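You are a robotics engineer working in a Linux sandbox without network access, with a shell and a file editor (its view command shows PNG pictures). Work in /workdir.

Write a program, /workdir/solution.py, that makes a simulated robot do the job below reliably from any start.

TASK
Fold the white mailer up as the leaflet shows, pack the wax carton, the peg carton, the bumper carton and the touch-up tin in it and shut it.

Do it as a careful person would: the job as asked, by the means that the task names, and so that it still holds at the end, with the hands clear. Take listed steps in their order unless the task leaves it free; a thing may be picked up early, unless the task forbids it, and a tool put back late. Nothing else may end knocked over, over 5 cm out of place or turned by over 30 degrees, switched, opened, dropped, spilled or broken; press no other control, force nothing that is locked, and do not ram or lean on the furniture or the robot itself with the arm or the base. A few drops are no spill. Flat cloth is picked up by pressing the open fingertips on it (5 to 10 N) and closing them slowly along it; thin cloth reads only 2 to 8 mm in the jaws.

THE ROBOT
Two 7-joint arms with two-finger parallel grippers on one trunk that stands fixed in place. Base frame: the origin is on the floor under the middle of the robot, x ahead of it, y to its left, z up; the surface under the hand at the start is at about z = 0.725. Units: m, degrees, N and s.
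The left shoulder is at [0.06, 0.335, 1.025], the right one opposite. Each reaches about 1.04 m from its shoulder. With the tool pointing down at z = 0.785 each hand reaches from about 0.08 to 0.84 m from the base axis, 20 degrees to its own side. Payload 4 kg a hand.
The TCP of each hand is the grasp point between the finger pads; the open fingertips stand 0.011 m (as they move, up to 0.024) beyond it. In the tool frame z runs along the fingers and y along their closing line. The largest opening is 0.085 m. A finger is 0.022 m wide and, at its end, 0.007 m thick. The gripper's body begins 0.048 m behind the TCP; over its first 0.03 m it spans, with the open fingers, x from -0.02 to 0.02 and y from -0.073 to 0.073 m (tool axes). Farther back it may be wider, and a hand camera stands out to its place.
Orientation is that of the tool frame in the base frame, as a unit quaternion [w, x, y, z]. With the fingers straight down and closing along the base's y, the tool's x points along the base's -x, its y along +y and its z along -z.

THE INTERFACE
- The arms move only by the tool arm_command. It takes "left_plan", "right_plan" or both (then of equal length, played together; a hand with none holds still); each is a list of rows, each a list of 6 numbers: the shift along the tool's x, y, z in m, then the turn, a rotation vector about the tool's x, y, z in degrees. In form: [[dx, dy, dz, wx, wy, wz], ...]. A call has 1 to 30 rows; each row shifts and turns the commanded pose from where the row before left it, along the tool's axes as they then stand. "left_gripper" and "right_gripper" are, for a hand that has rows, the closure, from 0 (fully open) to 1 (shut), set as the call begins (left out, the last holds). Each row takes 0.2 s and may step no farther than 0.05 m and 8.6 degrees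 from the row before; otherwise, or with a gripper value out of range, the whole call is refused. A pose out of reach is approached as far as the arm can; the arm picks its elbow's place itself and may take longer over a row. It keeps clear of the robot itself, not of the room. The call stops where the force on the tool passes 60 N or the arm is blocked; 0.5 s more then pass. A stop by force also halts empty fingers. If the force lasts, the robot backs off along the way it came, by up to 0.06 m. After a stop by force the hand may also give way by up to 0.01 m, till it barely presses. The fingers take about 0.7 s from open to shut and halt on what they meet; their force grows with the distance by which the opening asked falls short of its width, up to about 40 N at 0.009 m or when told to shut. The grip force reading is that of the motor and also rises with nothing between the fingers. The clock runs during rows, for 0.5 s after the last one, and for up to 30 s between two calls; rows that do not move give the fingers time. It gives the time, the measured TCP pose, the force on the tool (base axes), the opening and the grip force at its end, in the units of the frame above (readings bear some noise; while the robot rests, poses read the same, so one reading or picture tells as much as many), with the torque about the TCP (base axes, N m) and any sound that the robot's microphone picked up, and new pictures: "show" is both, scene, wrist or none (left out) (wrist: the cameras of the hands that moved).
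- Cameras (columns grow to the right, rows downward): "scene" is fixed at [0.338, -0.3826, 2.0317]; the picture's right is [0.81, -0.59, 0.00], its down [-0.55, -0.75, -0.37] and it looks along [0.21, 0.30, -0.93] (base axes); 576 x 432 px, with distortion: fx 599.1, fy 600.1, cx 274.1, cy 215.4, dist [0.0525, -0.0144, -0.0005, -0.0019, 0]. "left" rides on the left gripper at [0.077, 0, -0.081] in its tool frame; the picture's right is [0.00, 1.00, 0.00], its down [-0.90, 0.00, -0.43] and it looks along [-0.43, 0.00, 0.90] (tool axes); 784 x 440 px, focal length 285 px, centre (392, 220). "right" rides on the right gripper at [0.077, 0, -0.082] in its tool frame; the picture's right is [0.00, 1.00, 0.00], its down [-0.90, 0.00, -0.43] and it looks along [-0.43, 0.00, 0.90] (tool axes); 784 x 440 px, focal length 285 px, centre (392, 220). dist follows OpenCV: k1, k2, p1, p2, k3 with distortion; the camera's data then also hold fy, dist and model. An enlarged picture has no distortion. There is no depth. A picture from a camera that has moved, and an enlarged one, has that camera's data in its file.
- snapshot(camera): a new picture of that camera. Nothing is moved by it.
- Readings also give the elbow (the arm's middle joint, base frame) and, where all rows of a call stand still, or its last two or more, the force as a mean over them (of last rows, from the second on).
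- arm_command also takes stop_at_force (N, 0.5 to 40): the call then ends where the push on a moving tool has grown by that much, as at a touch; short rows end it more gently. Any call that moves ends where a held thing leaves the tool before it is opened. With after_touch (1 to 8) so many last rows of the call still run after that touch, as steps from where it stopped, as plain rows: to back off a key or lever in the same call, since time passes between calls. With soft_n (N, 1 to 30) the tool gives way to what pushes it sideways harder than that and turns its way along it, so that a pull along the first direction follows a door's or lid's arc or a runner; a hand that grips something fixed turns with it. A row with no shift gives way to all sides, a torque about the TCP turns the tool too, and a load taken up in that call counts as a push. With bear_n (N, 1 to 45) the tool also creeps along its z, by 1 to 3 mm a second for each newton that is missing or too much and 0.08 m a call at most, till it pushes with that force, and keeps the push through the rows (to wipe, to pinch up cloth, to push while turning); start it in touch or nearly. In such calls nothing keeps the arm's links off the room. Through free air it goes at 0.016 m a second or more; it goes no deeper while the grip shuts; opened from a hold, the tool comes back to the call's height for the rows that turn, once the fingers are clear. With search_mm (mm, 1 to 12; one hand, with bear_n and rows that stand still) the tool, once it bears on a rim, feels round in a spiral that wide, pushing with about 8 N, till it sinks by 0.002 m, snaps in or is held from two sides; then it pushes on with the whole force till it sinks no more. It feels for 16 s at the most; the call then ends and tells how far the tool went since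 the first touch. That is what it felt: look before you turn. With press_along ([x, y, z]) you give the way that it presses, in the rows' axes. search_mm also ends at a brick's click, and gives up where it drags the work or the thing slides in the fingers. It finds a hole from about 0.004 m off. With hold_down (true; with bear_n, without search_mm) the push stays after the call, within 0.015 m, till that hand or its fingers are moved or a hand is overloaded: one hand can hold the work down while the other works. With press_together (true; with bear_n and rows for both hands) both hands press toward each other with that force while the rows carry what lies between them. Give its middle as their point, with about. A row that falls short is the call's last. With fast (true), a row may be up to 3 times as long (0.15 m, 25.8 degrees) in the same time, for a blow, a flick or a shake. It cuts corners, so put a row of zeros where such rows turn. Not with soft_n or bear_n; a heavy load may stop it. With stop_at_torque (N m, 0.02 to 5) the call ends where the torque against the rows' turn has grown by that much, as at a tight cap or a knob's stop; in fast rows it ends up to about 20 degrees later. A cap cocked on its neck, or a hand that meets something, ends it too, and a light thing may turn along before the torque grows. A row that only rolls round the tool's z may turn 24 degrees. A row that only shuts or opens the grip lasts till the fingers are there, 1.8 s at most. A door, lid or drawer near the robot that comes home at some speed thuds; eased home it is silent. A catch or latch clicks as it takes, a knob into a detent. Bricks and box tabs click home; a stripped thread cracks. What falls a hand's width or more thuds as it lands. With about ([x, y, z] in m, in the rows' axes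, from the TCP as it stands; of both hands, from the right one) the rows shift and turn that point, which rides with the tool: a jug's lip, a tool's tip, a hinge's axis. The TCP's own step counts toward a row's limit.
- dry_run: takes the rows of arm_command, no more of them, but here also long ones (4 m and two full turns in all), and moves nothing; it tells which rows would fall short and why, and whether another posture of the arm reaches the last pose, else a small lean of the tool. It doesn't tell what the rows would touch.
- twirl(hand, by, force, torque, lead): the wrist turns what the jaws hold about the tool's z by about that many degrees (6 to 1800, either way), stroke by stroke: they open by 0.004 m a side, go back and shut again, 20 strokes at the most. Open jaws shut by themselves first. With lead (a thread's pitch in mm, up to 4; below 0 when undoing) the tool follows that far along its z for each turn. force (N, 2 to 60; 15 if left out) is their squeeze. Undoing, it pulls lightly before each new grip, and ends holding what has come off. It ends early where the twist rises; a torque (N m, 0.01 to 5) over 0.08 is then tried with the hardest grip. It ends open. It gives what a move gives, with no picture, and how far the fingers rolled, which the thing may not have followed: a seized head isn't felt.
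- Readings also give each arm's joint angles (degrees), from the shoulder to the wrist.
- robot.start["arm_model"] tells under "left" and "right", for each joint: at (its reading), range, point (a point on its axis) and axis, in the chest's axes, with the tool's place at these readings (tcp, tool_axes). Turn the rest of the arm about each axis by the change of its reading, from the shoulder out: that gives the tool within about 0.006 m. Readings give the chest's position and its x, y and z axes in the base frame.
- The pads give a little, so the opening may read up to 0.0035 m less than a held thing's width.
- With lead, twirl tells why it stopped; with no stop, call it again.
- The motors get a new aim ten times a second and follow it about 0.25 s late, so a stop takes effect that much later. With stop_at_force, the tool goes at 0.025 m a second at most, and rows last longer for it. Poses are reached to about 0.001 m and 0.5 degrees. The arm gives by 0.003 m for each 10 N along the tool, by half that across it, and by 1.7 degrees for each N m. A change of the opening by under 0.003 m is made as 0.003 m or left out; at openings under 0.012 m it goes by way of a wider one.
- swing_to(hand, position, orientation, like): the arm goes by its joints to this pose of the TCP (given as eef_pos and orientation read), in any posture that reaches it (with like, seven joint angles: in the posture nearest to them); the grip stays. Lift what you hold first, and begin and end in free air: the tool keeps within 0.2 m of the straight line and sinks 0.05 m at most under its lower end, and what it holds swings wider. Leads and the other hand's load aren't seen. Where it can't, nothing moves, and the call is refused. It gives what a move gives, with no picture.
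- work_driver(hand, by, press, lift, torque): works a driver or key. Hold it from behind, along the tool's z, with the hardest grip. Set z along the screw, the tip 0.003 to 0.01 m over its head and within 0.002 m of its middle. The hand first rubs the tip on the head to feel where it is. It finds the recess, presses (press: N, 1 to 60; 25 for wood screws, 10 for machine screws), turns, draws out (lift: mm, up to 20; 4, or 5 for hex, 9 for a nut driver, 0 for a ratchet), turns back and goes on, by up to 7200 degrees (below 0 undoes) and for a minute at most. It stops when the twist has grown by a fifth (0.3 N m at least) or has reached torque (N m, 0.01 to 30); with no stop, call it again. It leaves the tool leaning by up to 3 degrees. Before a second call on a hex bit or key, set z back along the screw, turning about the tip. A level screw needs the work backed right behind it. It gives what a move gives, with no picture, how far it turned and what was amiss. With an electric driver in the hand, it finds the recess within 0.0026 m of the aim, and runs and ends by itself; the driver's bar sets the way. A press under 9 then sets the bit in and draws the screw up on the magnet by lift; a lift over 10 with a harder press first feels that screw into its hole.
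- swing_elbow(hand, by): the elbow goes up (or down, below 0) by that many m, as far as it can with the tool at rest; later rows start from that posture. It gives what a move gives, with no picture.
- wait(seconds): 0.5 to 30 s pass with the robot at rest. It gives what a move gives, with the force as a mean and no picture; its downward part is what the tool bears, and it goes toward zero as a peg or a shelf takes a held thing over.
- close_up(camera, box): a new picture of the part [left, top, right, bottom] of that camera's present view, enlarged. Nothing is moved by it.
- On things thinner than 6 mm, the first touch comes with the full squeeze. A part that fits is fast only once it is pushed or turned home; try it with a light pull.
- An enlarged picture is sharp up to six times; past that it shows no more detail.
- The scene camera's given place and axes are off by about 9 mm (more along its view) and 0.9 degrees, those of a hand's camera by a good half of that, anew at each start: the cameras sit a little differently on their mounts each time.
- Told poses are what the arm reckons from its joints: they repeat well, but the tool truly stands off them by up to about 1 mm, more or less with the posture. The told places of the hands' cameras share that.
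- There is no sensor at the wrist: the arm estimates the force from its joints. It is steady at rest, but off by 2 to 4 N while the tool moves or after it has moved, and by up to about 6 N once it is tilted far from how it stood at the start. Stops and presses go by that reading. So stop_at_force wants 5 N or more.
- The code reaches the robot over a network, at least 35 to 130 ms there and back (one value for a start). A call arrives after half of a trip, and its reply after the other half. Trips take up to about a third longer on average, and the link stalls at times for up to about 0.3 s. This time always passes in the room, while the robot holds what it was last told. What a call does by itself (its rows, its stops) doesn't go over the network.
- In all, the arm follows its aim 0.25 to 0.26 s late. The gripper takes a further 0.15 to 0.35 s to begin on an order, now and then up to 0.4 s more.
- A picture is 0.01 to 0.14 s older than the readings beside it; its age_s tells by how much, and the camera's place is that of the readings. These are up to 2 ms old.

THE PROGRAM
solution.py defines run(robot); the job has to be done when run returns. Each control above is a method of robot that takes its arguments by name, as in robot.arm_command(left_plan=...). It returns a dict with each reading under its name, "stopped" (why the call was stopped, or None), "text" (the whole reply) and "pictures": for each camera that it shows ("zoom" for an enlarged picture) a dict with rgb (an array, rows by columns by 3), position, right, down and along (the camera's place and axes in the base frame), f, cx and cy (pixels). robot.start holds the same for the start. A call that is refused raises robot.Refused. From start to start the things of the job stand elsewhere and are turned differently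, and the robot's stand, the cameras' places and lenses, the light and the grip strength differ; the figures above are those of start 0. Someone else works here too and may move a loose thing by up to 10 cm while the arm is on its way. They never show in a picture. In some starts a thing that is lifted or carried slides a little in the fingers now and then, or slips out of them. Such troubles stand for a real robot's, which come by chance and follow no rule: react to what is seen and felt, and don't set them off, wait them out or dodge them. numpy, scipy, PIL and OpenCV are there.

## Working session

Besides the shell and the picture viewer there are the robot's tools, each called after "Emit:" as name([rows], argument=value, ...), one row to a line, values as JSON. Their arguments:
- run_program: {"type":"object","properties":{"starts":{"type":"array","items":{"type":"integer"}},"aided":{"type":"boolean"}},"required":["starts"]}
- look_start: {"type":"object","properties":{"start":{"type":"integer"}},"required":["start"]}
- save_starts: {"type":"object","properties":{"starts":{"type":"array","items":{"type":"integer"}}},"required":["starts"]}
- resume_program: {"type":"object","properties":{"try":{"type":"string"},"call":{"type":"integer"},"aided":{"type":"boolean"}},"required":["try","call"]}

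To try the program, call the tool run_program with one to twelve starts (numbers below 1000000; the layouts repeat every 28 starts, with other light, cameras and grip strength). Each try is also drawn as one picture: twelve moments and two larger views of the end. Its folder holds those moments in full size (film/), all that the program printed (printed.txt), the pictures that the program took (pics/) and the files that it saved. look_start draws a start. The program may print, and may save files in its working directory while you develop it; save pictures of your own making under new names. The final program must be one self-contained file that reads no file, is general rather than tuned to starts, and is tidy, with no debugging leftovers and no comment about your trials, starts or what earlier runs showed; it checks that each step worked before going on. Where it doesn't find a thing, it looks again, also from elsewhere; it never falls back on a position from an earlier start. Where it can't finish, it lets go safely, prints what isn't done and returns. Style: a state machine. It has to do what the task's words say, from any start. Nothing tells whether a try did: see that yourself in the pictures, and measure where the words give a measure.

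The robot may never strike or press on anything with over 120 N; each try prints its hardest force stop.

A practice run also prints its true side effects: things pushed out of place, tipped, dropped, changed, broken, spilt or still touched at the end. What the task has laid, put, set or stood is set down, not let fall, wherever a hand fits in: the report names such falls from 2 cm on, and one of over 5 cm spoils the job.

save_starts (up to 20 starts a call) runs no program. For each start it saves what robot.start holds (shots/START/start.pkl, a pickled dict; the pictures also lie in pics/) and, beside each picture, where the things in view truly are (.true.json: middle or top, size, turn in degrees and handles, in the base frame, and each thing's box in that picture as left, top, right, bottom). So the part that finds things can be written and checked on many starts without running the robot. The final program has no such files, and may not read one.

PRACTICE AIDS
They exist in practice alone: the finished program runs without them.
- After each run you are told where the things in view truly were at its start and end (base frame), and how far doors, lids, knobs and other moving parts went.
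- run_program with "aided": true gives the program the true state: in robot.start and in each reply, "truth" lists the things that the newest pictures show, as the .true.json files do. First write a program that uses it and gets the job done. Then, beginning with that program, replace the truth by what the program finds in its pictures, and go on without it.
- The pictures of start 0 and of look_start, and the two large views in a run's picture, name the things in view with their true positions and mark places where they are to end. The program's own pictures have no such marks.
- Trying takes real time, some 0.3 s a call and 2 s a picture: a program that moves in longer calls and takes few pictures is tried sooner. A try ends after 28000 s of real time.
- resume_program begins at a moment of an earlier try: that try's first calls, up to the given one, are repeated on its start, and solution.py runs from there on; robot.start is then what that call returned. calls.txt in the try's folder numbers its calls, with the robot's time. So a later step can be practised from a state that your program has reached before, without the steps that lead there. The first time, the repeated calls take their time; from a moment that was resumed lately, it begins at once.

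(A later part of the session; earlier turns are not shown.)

```bash
cd /workdir/dev; ls; wc -l core.py dbg.py model.py f1.py f2.py p1.py aided.py job.py; cat mk.sh; cat core.py
```

```text
aided.py
aims.txt
core.py
dat.py
dbg.py
f1.py
f2.py
job.py
kin.py
kplan.py
last.sh
lib0.py
log.txt
lrun.py
lsim.py
mk.sh
model.py
mont.py
old
p1.py
r.py
rect.py
res.py
show.sh
t1.py
  209 core.py
   44 dbg.py
   37 model.py
  303 f1.py
   93 f2.py
  133 p1.py
   51 aided.py
  209 job.py
 1079 total
#!/bin/bash
cd /workdir/dev; cat "$@" > ../solution.py; python3 -m py_compile ../solution.py && echo built
"""Fold the white mailer, pack the four things in it and shut it.  Lengths are in mm, angles in degrees."""
import collections
import math
import re
import numpy as np
import cv2
from scipy.spatial.transform import Rotation

HANDS = ('left', 'right')
HAND_OF = {-1: 'left', 1: 'right'}
SHOULDER = {'left': (60, 335), 'right': (60, -335)}
TABLE = 725.0
OPEN = 85.2


# ---------------------------------------------------------------- poses

def sin(a):
    return math.sin(math.radians(a))


def cos(a):
    return math.cos(math.radians(a))


def unit(v):
    v = np.asarray(v, float)
    return v / np.linalg.norm(v)


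def spin(vector):
    """Rotation matrix of a rotation vector."""
    return cv2.Rodrigues(np.radians(np.asarray(vector, float)))[0]


def spin_of(R):
    """Rotation vector of a rotation matrix."""
    return np.degrees(Rotation.from_matrix(R).as_rotvec())


def pose(p=(0, 0, 0), R=np.eye(3)):
    T = np.eye(4)
    T[:3, :3], T[:3, 3] = R, p
    return T


def apply(T, points):
    return np.asarray(points, float) @ T[:3, :3].T + T[:3, 3]


def shifted(T, by):
    return pose(by) @ T


def backed(T, by):
    """The tool pose T drawn back along its fingers."""
    return T @ pose((0, 0, -by))


def axes(z, x):
    """Tool axes with the fingers along z and the camera's side as near to x as can be."""
    z = unit(z)
    x = unit(np.asarray(x, float) - z * (z @ np.asarray(x, float)))
    return np.column_stack([x, np.cross(z, x), z])


def heading(azimuth):
    return np.array([cos(azimuth), sin(azimuth), 0.0])


def leaning(tilt, toward, camera):
    """Axes of a hand that stands upright with its camera toward one azimuth and then leans toward another."""
    return spin(tilt * heading(toward + 90)) @ axes((0, 0, -1), heading(camera))


def placed(R, point, part):
    """Tool pose with axes R that has `part` (tool frame) at `point`."""
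    return pose(np.asarray(point, float) - R @ np.asarray(part, float), R)


def mirrored(T, side):
    """A tool pose made for the mailer's right side (1), for either side."""
    return T if side > 0 else np.diag([-1., 1, 1, 1]) @ T @ np.diag([1., -1, 1, 1])


def row(A, B):
    return np.r_[A[:3, :3].T @ (B[:3, 3] - A[:3, 3]), spin_of(A[:3, :3].T @ B[:3, :3])]


def blend(A, B, share):
    r = row(A, B) * share
    return A @ pose(r[:3], spin(r[3:]))


def tip_reach(width):
    """How far the fingertips stand beyond the TCP at an opening."""
    return math.sqrt(57.5 ** 2 - (width / 2 - 5.6) ** 2) - 33.5


# ---------------------------------------------------------------- the arms

UPRIGHT = axes((0, 0, -1), (-1, 0, 0))


class Trouble(Exception):
    """A step did not go as it should."""


class GiveUp(Exception):
    """A step has been tried too often."""


class Arms:
    """Both arms, moved through lists of tool poses in the base frame."""

    def __init__(self, robot):
        self.robot = robot
        self.reading = robot.start
        self.aim = {hand: self.pose(hand) for hand in HANDS}
        self.heard = ''

    def pose(self, hand):
        w, x, y, z = self.reading[hand + '_orientation']
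        return pose(np.array(self.reading[hand + '_eef_pos']) * 1000, Rotation.from_quat([x, y, z, w]).as_matrix())

    def width(self, hand):
        return self.reading[hand + '_grip_width'] * 1000

    def force(self, hand):
        return np.array(self.reading[hand + '_ft_force'])

    def follow(self, paths, step=40, turn=8, widths=None, rest=0, **options):
        """Take each hand of `paths` through its poses; both hands keep in step."""
        ways = {hand: [self.aim[hand]] for hand in paths}
        for i in range(max(map(len, paths.values()))):
            legs = {hand: (ways[hand][-1], path[min(i, len(path) - 1)]) for hand, path in paths.items()}
            sizes = [np.linalg.norm(row(*leg).reshape(2, 3), axis=1) / (step, turn) for leg in legs.values()]
            count = max(1, math.ceil(np.max(sizes) - 1e-6))
            for hand, leg in legs.items():
                ways[hand] += [blend(*leg, (j + 1) / count) for j in range(count)]
        for way in ways.values():
            way += [way[-1]] * rest
        grips = {hand + '_gripper': float(np.clip(1 - width / OPEN, 0, 1)) for hand, width in (widths or {}).items()}
        done = 0
        while done < len(way) - 1:
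            parts = {hand: [self.aim[hand]] + way[done + 1:done + 31] for hand, way in ways.items()}
            plans = {hand + '_plan': [(row(A, B) * [.001, .001, .001, 1, 1, 1]).tolist() for A, B in zip(part, part[1:])]
                     for hand, part in parts.items()}
            self.reading = self.robot.arm_command(**plans, **grips, **options)
            short = re.search(r'out of reach.*', self.reading['text'])
            grips, stopped = {}, self.reading['stopped'] or short and short.group()
            self.heard += self.reading.get('heard') or ''
            if not stopped:
                self.aim.update({hand: part[-1] for hand, part in parts.items()})
                done += 30
                continue
            idle = {hand: [T] for hand, T in self.aim.items() if hand not in paths}
            self.aim = {hand: self.pose(hand) for hand in HANDS}
            log('STOP', stopped[:80])
            if idle:
                self.follow(idle, step=12)
            if 'left the tool' not in stopped:
                raise Trouble(stopped)
            rows = int(re.search(r'row (\d+)', stopped).group(1))
            rest = {hand: way[min(done + rows, len(way) - 1):] for hand, way in ways.items()}
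            self.follow(rest, min(step + 1, 49), min(turn + .4, 8.55), **options)
            return

    def move(self, hand, *path, width=None, **options):
        self.follow({hand: path}, widths=None if width is None else {hand: width}, **options)

    def travel(self, goals, **options):
        """Go through free air, turning each hand the way round that its wrist allows."""
        ends = {hand: (self.tilt_and_yaw(hand, self.aim[hand]), self.tilt_and_yaw(hand, T)) for hand, T in goals.items()}
        count = max(math.ceil(max(np.linalg.norm(goals[hand][:3, 3] - self.aim[hand][:3, 3]) / 45,
                                  (abs(b[3] - a[3]) + np.linalg.norm(b[:3] - a[:3])) / 8.4, 1))
                    for hand, (a, b) in ends.items())
        paths = {hand: [] for hand in goals}
        for hand, (a, b) in ends.items():
            start, goal = self.aim[hand][:3, 3], goals[hand][:3, 3]
            for share in np.arange(1, count + 1) / count:
                turn = a + (b - a) * share
                paths[hand].append(pose(start + (goal - start) * share, spin(turn[:3]) @ spin((0, 0, turn[3])) @ UPRIGHT))
        self.follow(paths, step=49, turn=8.5, **options)
        for hand in goals:
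            miss = np.linalg.norm(row(self.aim[hand], self.pose(hand)).reshape(2, 3), axis=1)
            if miss[0] > 2.2: log('MISS', hand, miss)
            if miss[0] > 6 or miss[1] > 2.5:
                self.aim[hand] = self.pose(hand)
                raise Trouble(f'the {hand} hand did not reach its place')
            self.aim[hand] = shifted(self.aim[hand], (self.pose(hand) - self.aim[hand])[:3, 3] / 2)

    def unwind(self):
        """Bring both arms to the posture that `travel` counts on: elbows out, wrists wound the same way."""
        for hand in sorted(HANDS, key=lambda hand: abs(self.aim[hand][1, 3])):
            T = pose((450, SHOULDER[hand][1] * .8, 1050), UPRIGHT)
            self.reading = self.robot.swing_to(hand=hand, position=(T[:3, 3] / 1000).tolist(), orientation=[0, 0, 1, 0],
                                               like=[-15, 20, -40, 90, 15, 75, 150])
            self.aim[hand] = self.pose(hand) if self.reading['stopped'] else T

    @staticmethod
    def tilt_and_yaw(hand, T):
        z = T[:3, 2]
        across = np.cross((0, 0, -1), z)
        size = np.linalg.norm(across)
        tilt = across / max(size, 1e-9) * math.degrees(math.atan2(size, -z[2]))
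        level = spin(-tilt) @ T[:3, :3] @ UPRIGHT.T
        least = -35 if hand == 'left' else -325
        return np.r_[tilt, (math.degrees(math.atan2(level[1, 0], level[0, 0])) - least) % 360 + least]
```

```bash
cd /workdir/dev; cat dbg.py model.py f1.py
```

```text
LOG=open('log.txt','w'); DATA=open('data.pk','wb'); OPT={}; WAS={}; STATE={}
import pickle, json
np.set_printoptions(precision=1, suppress=True, linewidth=160)
def log(*a): print(*a,file=LOG,flush=True)
def short(n): return ''.join(w[0] for w in n.replace('white mailer ','').split()).upper()
def thing(r,n): return next((t for t in r.get('truth',[]) if t['name']==n),None)
def true_frame(r):
    m=thing(r,'white mailer'); return pose((m['centre'][0]*1000,m['centre'][1]*1000,TABLE),spin((0,0,m['yaw'])))
def record(tag,r):
    a=STATE['arms']
    for k,p in r['pictures'].items(): pickle.dump(dict(tag=tag,camera=k,t=r.get('t',a.reading['t']),truth=r.get('truth'),pic={x:v for x,v in p.items() if x!='rgb'},sum=int(p['rgb'].astype(int).sum()),tool={h:a.pose(h) for h in HANDS},width={h:a.width(h) for h in HANDS}),DATA); DATA.flush()
def report(eyes):
    M=eyes.frame; WAS.update(ch:={k:v for k,v in eyes.folds.items() if abs(v-WAS.get(k,0))>.9})
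    log('%.0f'%STATE['arms'].reading['t'],'LOOK %.1f %.1f %.1f'%(*M[:2,3],math.degrees(math.atan2(M[1,0],M[0,0]))),' '.join(f"{short(k)}={v:.0f}" for k,v in ch.items()))
def rep(tag):
    a=STATE['arms']; R=spin((0,0,90)); o=[]
    for h in HANDS:
        lag=(R@(a.aim[h]-a.pose(h))[:3,3]).round().astype(int).tolist(); F=R@a.force(h)
        if a.pose(h)[2,3]<1000: o.append(f"{h[0]}:w{a.width(h):.1f}"+(f"/{a.reading[h+'_finger_force']:.0f}" if a.reading[h+'_finger_force']>3 else '')+(f" d{lag}" if max(map(abs,lag))>2 else '')+(f" F{F.round().astype(int).tolist()}" if np.linalg.norm(F)>6 else ''))
    log('  %.0f'%a.reading['t'],tag,'|',*[x.replace(', ',',') for x in o],a.heard); a.heard=''
AIMS=open('aims.txt','w'); RESUME={}
_follow,_init=Arms.follow,Arms.__init__
def _f(self,*a,**k):
    _follow(self,*a,**k); print(json.dumps([self.reading['t'],{h:T.round(6).tolist() for h,T in self.aim.items()}]),file=AIMS,flush=True)
def _i(self,robot):
    _init(self,robot); self.aim.update({h:np.array(T) for h,T in RESUME.items()}); STATE['arms']=self
Arms.follow,Arms.__init__=_f,_i
TRACE=open('trace.txt','w')
class Spy:
    def __init__(s,robot): s._r=robot; s.n=0
    def __getattr__(s,k):
        f=getattr(s._r,k)
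        if k in('start','Refused'): return f
        def g(**a):
            r=f(**a); s.n+=1
            if 'left_joint angles' in r:
                extra=[l for l in r['text'].split('\n') if not re.match(r'(left_|right_|t:|chest)',l)]
                print(s.n,r['t'],k[:5],*[h[0]+str(np.round(r[h+'_joint angles']).astype(int).tolist()).replace(' ','') for h in HANDS if h+'_plan' in a or k!='arm_command'],*extra,file=TRACE,flush=True)
            return r
        return g
def _i2(self,robot):
    _i(self,Spy(robot))
Arms.__init__=_i2


# ---------------------------------------------------------------- the mailer

def box(x0, x1, y0, y1):
    return [(x0, y0), (x1, y0), (x1, y1), (x0, y1)]


def the_panels():
    """Each panel of the flat blank as (parent, point on its hinge, hinge's direction, outline); x is to the right, y toward the lid."""
    panels = {'base': (None, None, None, box(-108.3, 108.3, -66.6, 66.4)),
              'front wall': ('base', (0, -66.6), (-1, 0), box(-105, 105, -135, -66.6)),
              'back wall': ('base', (0, 66.4), (1, 0), box(-105, 105, 66.4, 134.3)),
              'lid': ('back wall', (0, 134.3), (1, 0), box(-97, 97, 134.3, 264)),
              'tuck flap': ('lid', (0, 264), (1, 0), [(-93, 264), (93, 264), (93, 304.5), (86.5, 320), (71, 326.5),
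                                                      (-71, 326.5), (-86.5, 320), (-93, 304.5)])}
    for side, name in HAND_OF.items():
        for part, parent, hinge, outline in (
                ('front ear', 'front wall', 105, [(105, -133), (143, -131), (168.5, -117), (168.5, -70), (105, -70)]),
                ('back ear', 'back wall', 105, [(105, 70), (168.5, 70), (168.5, 117), (143, 131), (105, 133)]),
                ('lid wing', 'lid', 97, [(97, 137), (120, 142), (135, 155), (156.6, 193), (156.6, 239), (97, 258)]),
                ('outer wall', 'base', 108.3, box(108.3, 176.3, -68.3, 68.3)),
                ('wall top', f'{name} outer wall', 176.3, box(176.3, 183, -64.3, 64.3)),
                ('inner wall', f'{name} wall top', 183, [(183, -64.3), (250, -61), (250, 61), (183, 64.3)])):
            panels[f'{name} {part}'] = parent, (side * hinge, 0), (0, -side), [(side * x, y) for x, y in outline[::side]]
    return panels


PANELS = the_panels()


def panel_frames(M, folds):
    frames = {'base': M}
    for name, (parent, point, axis, _) in PANELS.items():
        if parent:
            frames[name] = frames[parent] @ placed(spin(np.r_[axis, 0] * folds[name]), (*point, 1.5), (*point, 1.5))
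    return frames


# ---------------------------------------------------------------- fingers on card

UP = np.array([0, 0, 1.])


def pressing(R, width, point, normal, finger=0):
    """Pose with axes R whose fingertips (or the one on side `finger` of the tool's y) rest on a face at `point`."""
    n = R.T @ normal
    middle, half = (finger * (width / 2 + 3.4), 3.4) if finger else (0, width / 2 + 6.8)
    return placed(R, point + normal * (11 * abs(n[0]) + half * abs(n[1])), (0, middle, tip_reach(width)))


def tip_at(R, point, width=0):
    return placed(R, point, (0, 0, tip_reach(width)))


def raised(T, by):
    return shifted(T, (0, 0, by))


class Edge:
    """A free edge of the flat blank, with poses in its frame: x inward, z up."""

    def __init__(self, M, point, inward, width=32, swapped=False):
        self.frame, self.width, self.swapped = M @ pose((*point, 0), spin((0, 0, inward))), width, swapped

    def corners(self, a, b, tilt=0):
        """The leading corners of the two fingertips at (inward, up) a and b."""
        du, dz = np.subtract(a, b) if self.swapped else np.subtract(b, a)
        y = unit((du, -math.sqrt((self.width + 6.8) ** 2 - du ** 2 - dz ** 2), dz))
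        z = np.array([sin(tilt), 0, -cos(tilt)])
        z = unit(z - y * (y @ z))
        middle = ((a[0] + b[0]) / 2, 0, (a[1] + b[1]) / 2)
        return self.frame @ placed(np.column_stack([np.cross(y, z), y, z]), middle, (11, 0, tip_reach(self.width)))

    def above(self, height=120):
        return self.corners((-9, height), (-9, height))

    def rocked(self, inward, tilt):
        return self.corners(*[(inward, .5 + 22 * sin(tilt))] * 2, tilt)

    def ramp(self, length, angle, tilt, bite):
        """The sides of the fingers carry the edge of a panel that is raised by `angle`."""
        reach = length - bite
        tip = (length - reach * cos(angle) - 1.5 * sin(angle) + 8 * sin(tilt),
               2.5 + reach * sin(angle) - 1.5 * cos(angle) - 8 * cos(tilt))
        return self.corners(tip, tip, tilt)

    def face(self, hinge, angle, radius, tilt):
        """The fingertips on the outside of a panel that turns about the hinge (inward, up)."""
        normal = np.array([-sin(angle), 0, -cos(angle)])
        point = (hinge[0], 0, hinge[1]) + radius * np.array([-cos(angle), 0, sin(angle)]) + 1.5 * normal
        return self.frame @ pressing(leaning(tilt, 180, 0), self.width, point, normal)


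def take_edge(arms, hand, edge, bite):
    """One fingertip lifts the edge by friction, the other slips under it, and the hand rocks in."""
    at = edge.corners
    arms.move(hand, at((-7, 4), (-11, 5)), rest=1)
    arms.move(hand, at((-7, -1.5), (-11, 1)), rest=1); rep('table')
    arms.move(hand, at((bite, -1.5), (bite - 4, 1)), step=4, turn=6, rest=1); rep('bite')
    arms.move(hand, at((bite, 5.5), (bite - 4, .5)), at((bite, 5.5), (bite, 0)), at((bite - 3, 5.5), (bite, 0)),
              at((bite - 2, 2.5), (bite, 2.5), 7), edge.rocked(bite + 1, 14), edge.rocked(bite + 3, 22), step=3, turn=4); rep('edge')


def pressed(hand, T, depth):
    """The aim that presses straight down at T: the arm's give makes the force, and it gives outward too."""
    return shifted(T, np.r_[unit(SHOULDER[hand] - T[:2, 3]) * .4, -1] * depth)


def hold(arms, hand, T, depth=22):
    arms.move(hand, raised(T, 3), rest=1)
    arms.move(hand, T, pressed(hand, T, depth), step=6, rest=1); rep('held')


def let_go(arms, hand, T, height=150):
    arms.move(hand, T, raised(T, 10), raised(T, height), step=25)


def holder(M, side, point, tilt):
    """Shut fingers on the card at `point`, leaning toward their own side, the camera looking across."""
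    return M @ mirrored(pressing(leaning(tilt, 0, 180), 0, np.array([*point, 3.]), UP), side)


def leave_wall(arms, hand, back=110):
    T = arms.pose(hand)
    arms.move(hand, T, step=8)
    arms.move(hand, T, width=42, rest=3)
    arms.move(hand, backed(T, back), step=25); rep('left')


# ---------------------------------------------------------------- front and back walls, ears

SHORT_RAMP = ((20, 28, 6), (25, 32, 6), (30, 35, 5), (40, 35, 5), (55, 35, 4))


def lid_frame(wall, lid=0):
    """Where the flat lid's points are once the back wall and the lid's own crease are folded."""
    hinge = lambda y, angle: pose((0, y, 1.5), spin((angle, 0, 0))) @ pose((0, -y, -1.5))
    return hinge(66.4, wall) @ hinge(134.3, lid)


def wing_grip(wall, lid, wing, push=0):
    """The right hand's grip on the lid's right wing at these three folds, pushed toward the lid's hinge."""
    return (lid_frame(wall, lid) @ pose((97, 216 - push, 1.5), spin((0, -wing, 0)))
            @ pose((62, 2, 0), axes((-cos(10), -sin(10), 0), (0, 1, 0))))


def lift_wing(arms, M):
    """Bend the lid's right wing off the table, as a handle for the back wall."""
    edge, length = Edge(M, (156.6, 215), 180, 26, True), 59.6
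    H = holder(M, -1, (55, 190), 30)
    arms.travel({'left': raised(H, 150), 'right': edge.above()}, widths={'left': 0, 'right': edge.width})
    hold(arms, 'left', H, 26)
    take_edge(arms, 'right', edge, 5)
    arms.move('right', *[edge.ramp(length, *k) for k in SHORT_RAMP], step=4, turn=4)
    arms.move('right', *[edge.face((length, 1.5), angle, radius, 30) for angle, radius in
                         ((60, 46), (70, 46), (80, 46), (92, 46), (92, 46), (70, 46), (45, 50), (45, 100))]); rep('wing')
    arms.move('right', raised(arms.aim['right'], 70))
    let_go(arms, 'left', H, 110)


def raise_back(arms, M, wing):
    """Swing the back wall well past upright by the lid's wing, so that it springs back to upright."""
    H = M @ pressing(leaning(25, -100, -90), 0, np.array([-50, -38, 3.]), UP)
    at = lambda *k: M @ wing_grip(*k)
    arms.travel({'left': raised(H, 60), 'right': backed(at(0, 0, wing), 50)}, widths={'left': 0, 'right': 50})
    hold(arms, 'left', H)
    arms.move('right', at(0, 0, wing), step=15)
    arms.move('right', at(0, 0, wing), width=0, rest=3); rep('shut')
    keys = np.array([(0, 0, wing, 0), (10, 0, 52, 0), (60, -4, 28, 0), (80, -10, 18, 4), (100, -20, 10, 8),
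                     (120, -32, 5, 10), (140, -48, 5, 12), (163, -67, 5, 17)])
    crank = lambda t: at(t, *[np.interp(t, keys[:, 0], keys[:, i]) for i in (1, 2, 3)])
    arms.move('right', *map(crank, range(5, 81, 5)), step=20); rep('80')
    for t in (100, 120, 140, 163):
        arms.move('right', *map(crank, (t - 12, t - 8, t - 4, t)), step=20, rest=1); rep(f'{t}')
    arms.move('right', *[at(*k) for k in np.linspace((160, -65, 5, 8), (100, -35, 10, 0), 10)], rest=1); rep('100')
    arms.move('right', *[at(*k) for k in np.linspace((100, -35, 10, 0), (98, 0, 10, 0), 6)], rest=1); rep('straight')
    arms.move('right', at(92, -10, 15), at(88, -18, 20))
    arms.move('right', at(88, -18, 20), width=60, rest=3)
    arms.move('right', backed(at(88, -18, 20), 70))
    arms.move('right', shifted(arms.aim['right'], M[:3, :3] @ (20, -150, 110)))
    let_go(arms, 'left', H, 110)


def raise_front(arms, M):
    edge, length = Edge(M, (-45, -135), 90), 68.4
    H = M @ pressing(spin((6, 0, 0)) @ leaning(22, 0, -90), 0, np.array([65, 22, 3.]), UP)
    arms.travel({'right': raised(H, 110), 'left': edge.above()}, widths={'left': edge.width, 'right': 0})
    hold(arms, 'right', H)
    take_edge(arms, 'left', edge, 8)
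    arms.move('left', *[edge.ramp(length, *k) for k in SHORT_RAMP], step=4, turn=4)
    arc = lambda angle: edge.face((length, 1.5), angle, 55, np.interp(angle, [60, 120], [35, 20]))
    arms.move('left', *map(arc, range(60, 176, 5)), rest=5); rep('peak')
    arms.move('left', *map(arc, range(160, 69, -10)), edge.face((length, 1.5), 55, 60, 30))
    arms.move('left', shifted(arms.aim['left'], M[:3, :3] @ (0, -30, 120)))
    let_go(arms, 'right', H, 110)


def ear_pose(M, side, end, angle):
    """The shut fingers low on the outside of an ear (end: -1 front, 1 back) that is folded by `angle`."""
    if angle < 0:
        point, normal = np.array([89 + 63 * cos(angle), end * (68.5 - 63 * sin(angle)), 13]), np.array([0., end, 0])
    else:
        normal = np.array([sin(angle), end * cos(angle), 0])
        point = np.array([105 + 47 * cos(angle), end * (67 - 47 * sin(angle)), 13]) + 1.5 * normal
    forward = np.interp(angle, [10, 60], [0, 16]) if end > 0 else 0
    R = spin((forward, 0, 0)) @ leaning(np.interp(angle, [0, 40, 90, 150], [52, 50, 32, 5]), 0, -90)
    return M @ mirrored(pressing(R, 0, point, normal), side)


def fold_ears(arms, M, side, ends):
    hand, other = HAND_OF[side], HAND_OF[-side]
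    H = holder(M, -side, (215, 0), 25)
    arms.travel({other: raised(H, 130), hand: shifted(ear_pose(M, side, -1, 0), M[:3, :3] @ (side * 90, 30, 130))},
                widths={hand: 0, other: 0})
    hold(arms, other, H, 16)
    for end in ends:
        at = lambda angle: ear_pose(M, side, end, angle)
        start = shifted(at(-50), M[:3, :3] @ (0, end * 16, 0))
        arms.travel({hand: shifted(start, M[:3, :3] @ (side * 70, 0, 30))})
        arms.move(hand, start, step=25)
        arms.move(hand, *map(at, range(-50, 161, 10)), step=15, rest=1); rep('peak')
        arms.move(hand, *map(at, range(150, 59, -15)), shifted(at(60), M[:3, :3] @ (side * 90, -end * 20, 40)))
    arms.move(hand, raised(arms.aim[hand], 90))
    let_go(arms, other, H, 130)


# ---------------------------------------------------------------- side walls

SIDE = 142.3
ROLL = [(90, 45, 24, 72), (100, 46, 18, 72), (110, 46, 13, 68), (120, 47, 9, 60), (130, 48, 5, 50),
        (140, 51, 2, 43), (150, 55, 0, 37), (160, 57, -3, 29), (170, 57, -4, 19), (180, 57, -3, 9.3)]


def roll_pose(wall, roll, radius, tilt, width):
    """One fingertip on the inner wall, rolled over the outer wall's top; the other outside the outer wall."""
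    way = lambda a: np.array([cos(a), 0, sin(a)])
    normal = way(wall + roll - 90)
    point = (108.3, 8, 1.5) + 68 * way(wall) + 6.7 * way(wall + roll / 2) + radius * way(wall + roll) + 1.5 * normal
    R = leaning(tilt, 0, -90)
    return pressing(R, width, point, normal, -1 if R[0, 1] > 0 else 1)


def side_edge(M, side):
    return Edge(M, (side * 250.6, 0), 90 + 90 * side)


def lift_side(arms, M, side):
    """Bend a side up to the ears and let it spring back half way."""
    hand, other, edge = HAND_OF[side], HAND_OF[-side], side_edge(M, side)
    H = holder(M, -side, (20, -5), 12)
    arms.travel({other: raised(H, 130), hand: edge.above(135)}, widths={other: 0, hand: edge.width})
    hold(arms, other, H)
    take_edge(arms, hand, edge, 5)
    arms.move(hand, *[edge.ramp(SIDE, *k) for k in
                      ((10, 20, 6), (14, 28, 5), (20, 35, 5), (30, 40, 5), (40, 45, 5), (50, 50, 6))], step=8, turn=5)
    face = lambda angle, radius=112: edge.face((SIDE, 1.5), angle, radius, 50)
    arms.move(hand, *map(face, (60, 70, 80, 92)), step=12, rest=1); rep('90')
    arms.move(hand, face(75), face(55), face(35, 135), face(33, 170), raised(face(33, 170), 90))
    let_go(arms, other, H, 130)


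def draw_upright(arms, M, end, lean):
    """The right hand grips a right ear and swings it about the crease of its wall, which leans outward by `lean`."""
    T = M @ tip_at(leaning(0, 0, -90), (106, end * 32, 45))
    hinge = M @ pose((0, end * 66.5, 1.5))
    swung = lambda angle, down: raised(hinge @ pose(R=spin((end * angle, 0, 0))) @ np.linalg.inv(hinge) @ T, -down)
    arms.travel({'right': raised(T, 90)}, widths={'right': 42})
    arms.move('right', T, step=25, rest=1)
    arms.move('right', T, width=0, rest=3); rep('ear')
    arms.move('right', swung(lean / 2, 2), swung(lean + 4, 5), turn=4, rest=1); rep('swung')
    arms.move('right', swung(lean + 1, 3), rest=1)


def bend_side(arms, M, side):
    """Stand a half-raised side against the ears, crease its top and begin to roll it in."""
    hand, edge = HAND_OF[side], side_edge(M, side)
    face = lambda angle, radius, tilt=50: edge.face((SIDE, 1.5), angle, radius, tilt)
    arms.move(hand, face(30, 175), face(32, 118), face(45, 112), face(60, 112), face(70, 118), face(80, 122), face(90, 124),
              step=15, rest=1); rep('90')
    top = lambda angle: edge.face((SIDE + 1, 69.5), angle, 56, np.interp(angle, [90, 200], [50, 25]))
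    arms.move(hand, *map(top, range(100, 201, 10)), step=12, rest=1); rep('200')
    arms.move(hand, *map(top, range(180, 119, -20)), face(70, 120, 45), face(45, 150, 40))
    at = lambda *k: M @ mirrored(roll_pose(*k), side)
    arms.travel({hand: shifted(at(45, 55, 45, 28, 72), M[:3, :3] @ (side * 35, 0, 10))}, widths={hand: 72})
    arms.move(hand, *[at(*k, 45, 28, 72) for k in ((50, 58), (65, 62), (80, 66), (90, 72))], step=10, rest=1); rep('72')
    arms.move(hand, at(90, *ROLL[0]), at(90, *ROLL[1]), step=6, turn=5, rest=1)
    for k in ROLL[2:4]:
        arms.move(hand, at(90, *k), width=k[3], rest=1)
    rep('120')


def beside(M, side):
    return raised(side_edge(M, side).face((SIDE, 1.5), 30, 175, 50), 90)


def palm_pose(M, side, height):
    """The fingers astride a side wall, the palm over its top."""
    return M @ mirrored(tip_at(leaning(25, -90, -90), (105, 10, height), 10), side)


def seat_side(arms, M, side):
    """Roll the inner wall down and press the wall's top till the tabs click into their slots."""
    hand = HAND_OF[side]
    for k in ROLL[4:]:
        arms.move(hand, M @ mirrored(roll_pose(90, *k), side), width=k[3], rest=2); rep(f'{k[0]}')
    arms.move(hand, palm_pose(M, side, 20), turn=6, rest=1); rep('leant')
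    for height in (12, 4, -4, -12):
        arms.move(hand, palm_pose(M, side, height), step=4, rest=1); rep(f'palm {height}')


def grip_wall(arms, M, side, press=6):
    """Hold the box by a finished side wall."""
    hand = HAND_OF[side]
    T = M @ mirrored(tip_at(leaning(25, -90, -90), (105, -22, 42), 10), side)
    arms.travel({hand: backed(T, 80)}, widths={hand: 42})
    arms.move(hand, T, step=25, rest=1)
    arms.move(hand, T, width=0, rest=3)
    arms.move(hand, raised(T, -press), step=6, rest=1); rep('wall')


def roll_left(arms, M, back_lean):
    H = holder(M, 1, (50, -5), 12)
    arms.travel({'right': raised(H, 130), 'left': beside(M, -1)}, widths={'right': 0, 'left': 32})
    hold(arms, 'right', H)
    bend_side(arms, M, -1)
    let_go(arms, 'right', H, 130)
    draw_upright(arms, M, 1, back_lean)
    seat_side(arms, M, -1)
    leave_wall(arms, 'right')
    leave_wall(arms, 'left')


def roll_right(arms, M):
    arms.travel({'right': beside(M, 1)}, widths={'right': 32})
    grip_wall(arms, M, -1, 14)
    bend_side(arms, M, 1)
    seat_side(arms, M, 1)
    leave_wall(arms, 'right')
    leave_wall(arms, 'left')
```

```bash
cd /workdir/dev; cat f2.py p1.py aided.py
```

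```text
# ---------------------------------------------------------------- the lid

def tuck_grip(side, lid, tuck, press=0):
    """A hand's grip on the tuck flap of the formed box, the camera toward its own side."""
    flap = lid_frame(90, lid) @ pose((42, 264 - press, 1.5), spin((tuck, 0, 0)))
    return mirrored(flap @ tip_at(axes((-sin(18), -cos(18), 0), (1, 0, 0)), (0, 20, 0)), side)


def take_tuck(arms, M, side, lid):
    """Hold the box by its other side, pinch the tuck flap and stand the lid upright."""
    hand = HAND_OF[side]
    at = lambda *k: M @ tuck_grip(side, *k)
    T = at(lid, -lid * .6)
    grip_wall(arms, M, -side)
    arms.travel({hand: backed(T, 85)}, widths={hand: 60})
    arms.move(hand, T, step=25, rest=1)
    arms.move(hand, T, width=0, rest=3); rep('pinched')
    arms.move(hand, at(lid / 2, -lid * .3), at(0, 0), step=15, rest=1)


def wing_pose(M, side, angle):
    """The shut fingers on the outside of a wing of the upright lid."""
    lid = lid_frame(90, 0)
    normal = lid[:3, :3] @ (sin(angle), 0, -cos(angle))
    point = apply(lid, (97 + 46 * cos(angle), 215, 1.5 + 46 * sin(angle))) + 1.5 * normal
    R = spin((0, 0, np.interp(angle, [70, 160], [0, -28]))) @ leaning(50, 0, -90)
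    return M @ mirrored(pressing(R, 0, point, normal), side)


def fold_wing(arms, M, side, lid, peak):
    hand, other = HAND_OF[side], HAND_OF[-side]
    take_tuck(arms, M, -side, lid)
    arms.move(other, M @ tuck_grip(-side, 0, 0, 8), step=8, rest=1); rep('upright')
    leave_wall(arms, hand)
    at = lambda angle: wing_pose(M, side, angle)
    outside = shifted(at(-20), M[:3, :3] @ (side * 50, 0, 25))
    arms.travel({hand: shifted(outside, M[:3, :3] @ (side * 30, -120, 30))}, widths={hand: 0})
    arms.move(hand, outside, *map(at, range(-20, 91, 10)), step=20, rest=1); rep('90')
    arms.move(hand, *map(at, np.linspace(100, peak, 9)), step=15, rest=2); rep('peak')
    arms.move(hand, *map(at, range(165, 74, -15)), shifted(at(75), M[:3, :3] @ (side * 70, -40, 80)))
    T = M @ tuck_grip(-side, -12, 4)
    arms.move(other, M @ tuck_grip(-side, 0, 0), T, step=12)
    arms.move(other, T, width=60, rest=3)
    arms.move(other, backed(T, 85), step=25)


def bend_tuck(arms, M, lid):
    at = lambda *k: M @ tuck_grip(-1, *k)
    take_tuck(arms, M, -1, lid)
    arms.move('left', *[at(*k) for k in np.linspace((0, 0), (-45, 116), 16)], rest=2); rep('tuck')
    arms.move('left', *[at(*k) for k in np.linspace((-45, 116), (-12, 60), 8)], rest=1)
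    arms.move('left', at(-12, 60), width=45, rest=3)
    arms.move('left', backed(at(-12, 60), 70))
    leave_wall(arms, 'right')


def lid_pose(lid, tuck, near, far):
    """One fingertip on the lid `near` its fold with the tuck flap, the other `far` down the flap; also their opening."""
    F = lid_frame(90, lid)
    a = apply(F, (0, 264 - near, 0))
    b = apply(F, (0, 264 + far * cos(tuck) + 1.5 * sin(tuck), 1.5 + far * sin(tuck) - 1.5 * cos(tuck)))
    width = np.linalg.norm(a - b)
    return tip_at(axes(np.cross(a - b, (1, 0, 0)), (-1, 0, 0)), (a + b) / 2, width), width


def hook_pose(lid, near, width, tilt=0):
    """The open hand with its far fingertip on the lid, `near` the fold with the tuck flap."""
    R = leaning(tilt, -90, 180)
    return placed(R, apply(lid_frame(90, lid), (0, 264 - near, 0)), (0, np.sign(R[1, 1]) * width / 2, tip_reach(width)))


def shut_lid(arms, M, lid):
    """Draw the lid down, bend the tuck flap in behind the front wall and press the lid home."""
    H = M @ placed(leaning(26, 0, 0), (109.8, -30, 71), (-4, 0, tip_reach(0)))
    arms.travel({'right': shifted(H, M[:3, :3] @ (50, 0, 70))}, widths={'right': 0})
    arms.move('right', raised(H, 25))
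    hold(arms, 'right', H, 14)
    hook = lambda angle: M @ hook_pose(angle, 20, 84)
    behind = min(lid, -5) - 10
    arms.travel({'left': raised(hook(behind), 120)}, widths={'left': 84})
    arms.move('left', hook(behind), step=25); rep('behind')
    arms.move('left', *map(hook, np.linspace(behind, 45, 14)), step=15, rest=1); rep('45')
    for k in ((47, 60, 24, 50), (48, 78, 28, 46), (50, 97, 30, 42), (54, 116, 32, 36), (63, 116, 32, 32), (71, 110, 32, 28)):
        T, width = lid_pose(*k)
        arms.move('left', M @ T, width=width, rest=1); rep(f'{k[:2]}')
    last = lambda angle: M @ hook_pose(angle, 32, 60, -6)
    arms.move('left', last(72), width=60, rest=1); rep('upright')
    arms.move('left', *map(last, (80, 86, 90)), step=8, rest=1); rep('down')
    arms.move('left', raised(last(90), -14), step=5, rest=2); rep('pressed')
    let_go(arms, 'left', last(90), 120)
    let_go(arms, 'right', H, 100)


# ---------------------------------------------------------------- moving the blank and the four things

WORK = pose((503, 0, TABLE), spin((0, 0, -91)))


def yaw_of(T):
    return math.degrees(math.atan2(T[1, 0], T[0, 0]))


def offset(A, B):
    """How far apart two frames are, in mm and in degrees."""
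    return np.linalg.norm(row(A, B).reshape(2, 3), axis=1)


def blank_way(M):
    """The frames that the flat blank goes through to the work place, turning about its middle."""
    turn = yaw_of(np.linalg.inv(M) @ WORK)
    start, goal = apply(M, (0, 90, 0)), apply(WORK, (0, 90, 0))
    count = math.ceil(max(abs(turn) / 2.5, np.linalg.norm(goal - start) / 8, 1))
    middle = lambda share: start + (goal - start) * share - (abs(turn) / 7 * sin(180 * share), 0, 0)
    return [placed(spin((0, 0, turn * share)) @ M[:3, :3], middle(share), (0, 90, 0)) for share in np.linspace(0, 1, count + 1)], turn


PRESS_POINTS = [(x * side, y) for side in (-1, 1) for x, y in
                ((215, 0), (140, 0), (135, -100), (135, 100), (125, 215), (50, 295), (50, -100))]


def slide_blank(arms, M):
    """Press both hands on the flat blank, far apart, and slide it toward the work place as far as one hold can turn it."""
    way, turn = blank_way(M)
    way = way[:math.ceil((len(way) - 1) / max(1, math.ceil(abs(turn) / 48))) + 1]
    middle = way[len(way) // 2]
    points = [(*point, 3) for point in PRESS_POINTS if all(465 < apply(F, (*point, 3))[0] < 740 for F in way)]
    grips = {}
    for side, hand in HAND_OF.items():
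        point = min(apply(middle, points), key=lambda point: side * point[1])
        grips[hand] = np.linalg.inv(middle) @ tip_at(spin((0, 0, -side * 40)) @ UPRIGHT, point)
    at = lambda frames, depth: {hand: [pressed(hand, F @ grip, depth) for F in frames] for hand, grip in grips.items()}
    arms.travel({hand: raised(M @ grip, 60) for hand, grip in grips.items()}, widths={hand: 0 for hand in HANDS})
    arms.follow(at([M], -3), rest=1)
    arms.follow(at([M], 10), step=5, rest=1); rep('on')
    arms.follow(at(way, 10), rest=1); rep('there')
    arms.follow(at(way[-1:], -1), step=1.3)
    arms.follow({hand: [raised(arms.aim[hand], 100)] for hand in HANDS})
    return way[-1]


class Item:
    """A thing to pack: its size, the side it lies on, where it is set down in the box and how far it is then slid."""

    def __init__(self, name, size, place, slide=0):
        self.name, self.size, self.place, self.slide = name, size, place, slide
        self.round = size[0] == size[1]
        self.radius = size[0] / 2 if self.round else math.hypot(*size[:2]) / 2
        self.frame = None

    @property
    def side(self):
        return -1 if self.frame[1, 3] > 0 else 1


def the_items():
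    return [Item('wax carton', (90, 40, 17), (-30, 4), -38), Item('peg carton', (70, 45, 20), (28, 4), 37.5),
            Item('bumper carton', (60, 50, 18), (-2.5, 29)), Item('touch-up tin', (50, 50, 25), (-2.5, -29))]


def reaches(hand, T):
    return np.linalg.norm(apply(T, (0, 0, -310)) - (*SHOULDER[hand], 1025)) < 722


def item_grip(width, turn, pitch, roll):
    """A grip in the item's frame (on the table, x along it), leaning about the closing line and across it."""
    R = spin((0, 0, turn)) @ spin((roll, 0, 0)) @ spin((0, pitch, 0)) @ axes((0, 0, -1), (1, 0, 0))
    return tip_at(R, (0, 0, 3.5 + 11 * abs(sin(pitch)) + (width / 2 + 6.8) * abs(sin(roll))), width)


def choose_grip(item):
    """The grip that the arm reaches with the least lean, as (width, turn, pitch, roll)."""
    hand = HAND_OF[item.side]
    turns = [(item.size[1], turn) for turn in (range(0, 360, 15) if item.round else (0, 180))]
    if not item.round and item.size[0] < 65:
        turns += [(item.size[0], 90), (item.size[0], 270)]

    def cost(grip):
        T = item.frame @ item_grip(*grip)
        yaw = abs(Arms.tilt_and_yaw(hand, T)[3])
        return (abs(grip[2]) + 4 * abs(grip[3]) + 2 * (grip[0] - item.size[1]) + yaw / 60 + 5 * (yaw > 290)
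                + 1000 * (not reaches(hand, raised(T, 80))))

    return min(((*turn, pitch, roll) for turn in turns for pitch in (8, 18, 28, 38, -18, -28, -38) for roll in (0, 5, -5, 9, -9)), key=cost)


def easy(item):
    """Whether the item can go into the box with the grip that it is taken with."""
    width, _, pitch, roll = choose_grip(item)
    return (width, pitch, roll) == (item.size[1], 8, 0)


def in_the_way(point, radius, M):
    """Whether a thing at `point` is where the blank will slide or the hands will work."""
    def near(F, boxes, margin):
        x, y, _ = apply(np.linalg.inv(F), point)
        return any(math.hypot(max(abs(x) - half, 0), max(low - y, y - high, 0)) < radius + margin for half, low, high in boxes)
    return (near(WORK, ((305, -150, 160), (235, 0, 330)), 0)
            or any(near(F, ((254, -69, 69), (169, -135, 260), (94, 0, 327)), 8) for F in blank_way(M)[0]))


def parking_place(item, items, M):
    """The nearest free spot beside the work place."""
    spots = [np.array([x, -item.side * y, TABLE]) for x in range(510, 761, 15) for y in range(290, 451, 10)]
    free = [spot for spot in spots if not in_the_way(spot, item.radius + 8, M)
            and all(np.linalg.norm(spot - other.frame[:3, 3]) > item.radius + other.radius + 28 for other in items if other is not item)]
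    if not free:
        raise Trouble(f'there is no room for the {item.name}')
    return min(free, key=lambda spot: np.linalg.norm(spot - item.frame[:3, 3]))


def set_down(arms, hand, T, width):
    arms.move(hand, raised(T, 10), step=20)
    arms.move(hand, T, step=4, rest=1); rep('down')
    arms.move(hand, T, width=width + 8, rest=3)
    arms.move(hand, raised(T, 35), step=15)


def slide_aside(arms, hand, M, item):
    """Push an item that lies in the box toward a side wall, where the open hand has no room."""
    way = np.sign(item.slide)
    start = item.place[0] - way * (item.size[1] / 2 + 11)
    at = lambda x, z: M @ tip_at(leaning(0, 0, -90), (start + x, item.place[1], z))
    arms.move(hand, at(-way * 12, 45), width=0, rest=3)
    arms.move(hand, at(-way * 12, 8), at(item.slide, 8), at(item.slide - way * 6, 8), step=10); rep('slid')


def viewpoint(camera, target, azimuth):
    """Tool pose whose camera stands at `camera`, on the side `azimuth` of the hand, and sees `target` clear of the fingers."""
    return placed(axes(np.subtract(target, camera), heading(azimuth)) @ spin((0, 11, 0)), camera, (77, 0, -81))


class Eyes:
    def __init__(self, arms):
        self.arms, self.folds, self.things = arms, collections.defaultdict(float), {}; self.fresh = set(); self.pics = {}

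    def shoot(self, goals, tag):
        self.arms.travel(goals, rest=1, widths={hand: OPEN for hand in goals})
        for hand in goals: self.note(self.arms.robot.snapshot(camera=hand), tag)

    def note(self, r, tag):
        for t in r['truth']:
            was = self.things.get(t['name'], t)
            if 'now' not in t and 'centre' in t and np.linalg.norm(np.subtract(was['centre'], t['centre'])) > .008: log('   moved', t['name'], t['centre'], t['yaw'])
            self.things[t['name']] = t
            if 'now' in t: self.folds[t['name'][13:]] = t['now']; self.fresh.add(t['name'][13:])
        if thing(r, 'white mailer'): self.frame = true_frame(r)
        self.pics.update(r['pictures']); record(tag, r)

    def place(self, item):
        k = self.things[item.name]; F = pose((k['centre'][0] * 1000, k['centre'][1] * 1000, TABLE), spin((0, 0, k['yaw'])))
        item.frame = F if item.frame is None else pose(F[:3, 3], item.frame[:3, :3]) if item.round else min((F, F @ pose(R=spin((0, 0, 180)))), key=lambda G: offset(G, item.frame)[1])

    def survey(self, items):
        arms = self.arms; self.items = items
        arms.unwind()
        for camera, target, azimuth in (((380, 200, 1250), (620, 100, 725), 180), ((600, 130, 1150), (600, 30, 725), -90), ((700, 170, 1130), (600, 30, 725), 0)):
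            self.shoot({hand: viewpoint(np.multiply(camera, (1, g, 1)), np.multiply(target, (1, g, 1)), azimuth * g) for hand, g in (('left', 1), ('right', -1))}, 'survey')
        self.look()
        for item in items: self.place(item)

    def look(self):
        self.fresh = set(); self.note(self.arms.robot.snapshot(camera='scene'), 'after')
        self.shoot({HAND_OF[side]: WORK @ viewpoint((side * 250, -40, 400), (0, 30, 60), 90 + 90 * side) for side in (-1, 1)}, 'side')
        self.shoot({HAND_OF[side]: WORK @ viewpoint((side * 150, -160, 440), (0, 30, 70), -90) for side in (-1, 1)}, 'look')
        report(self)
        if len(self.fresh) < 16: log('   stale', *[short(n) for n in PANELS if n not in self.fresh and n != 'base'])
        for item in self.items:
            if item.name in self.things: self.place(item)

    def find(self, item, hand):
        self.note(self.arms.robot.snapshot(camera=hand), 'find ' + item.name); self.place(item)

    def inside(self, item):
        x, y, _ = apply(np.linalg.inv(self.frame), item.frame[:3, 3])
        return abs(x) < 100 and abs(y) < 65
```

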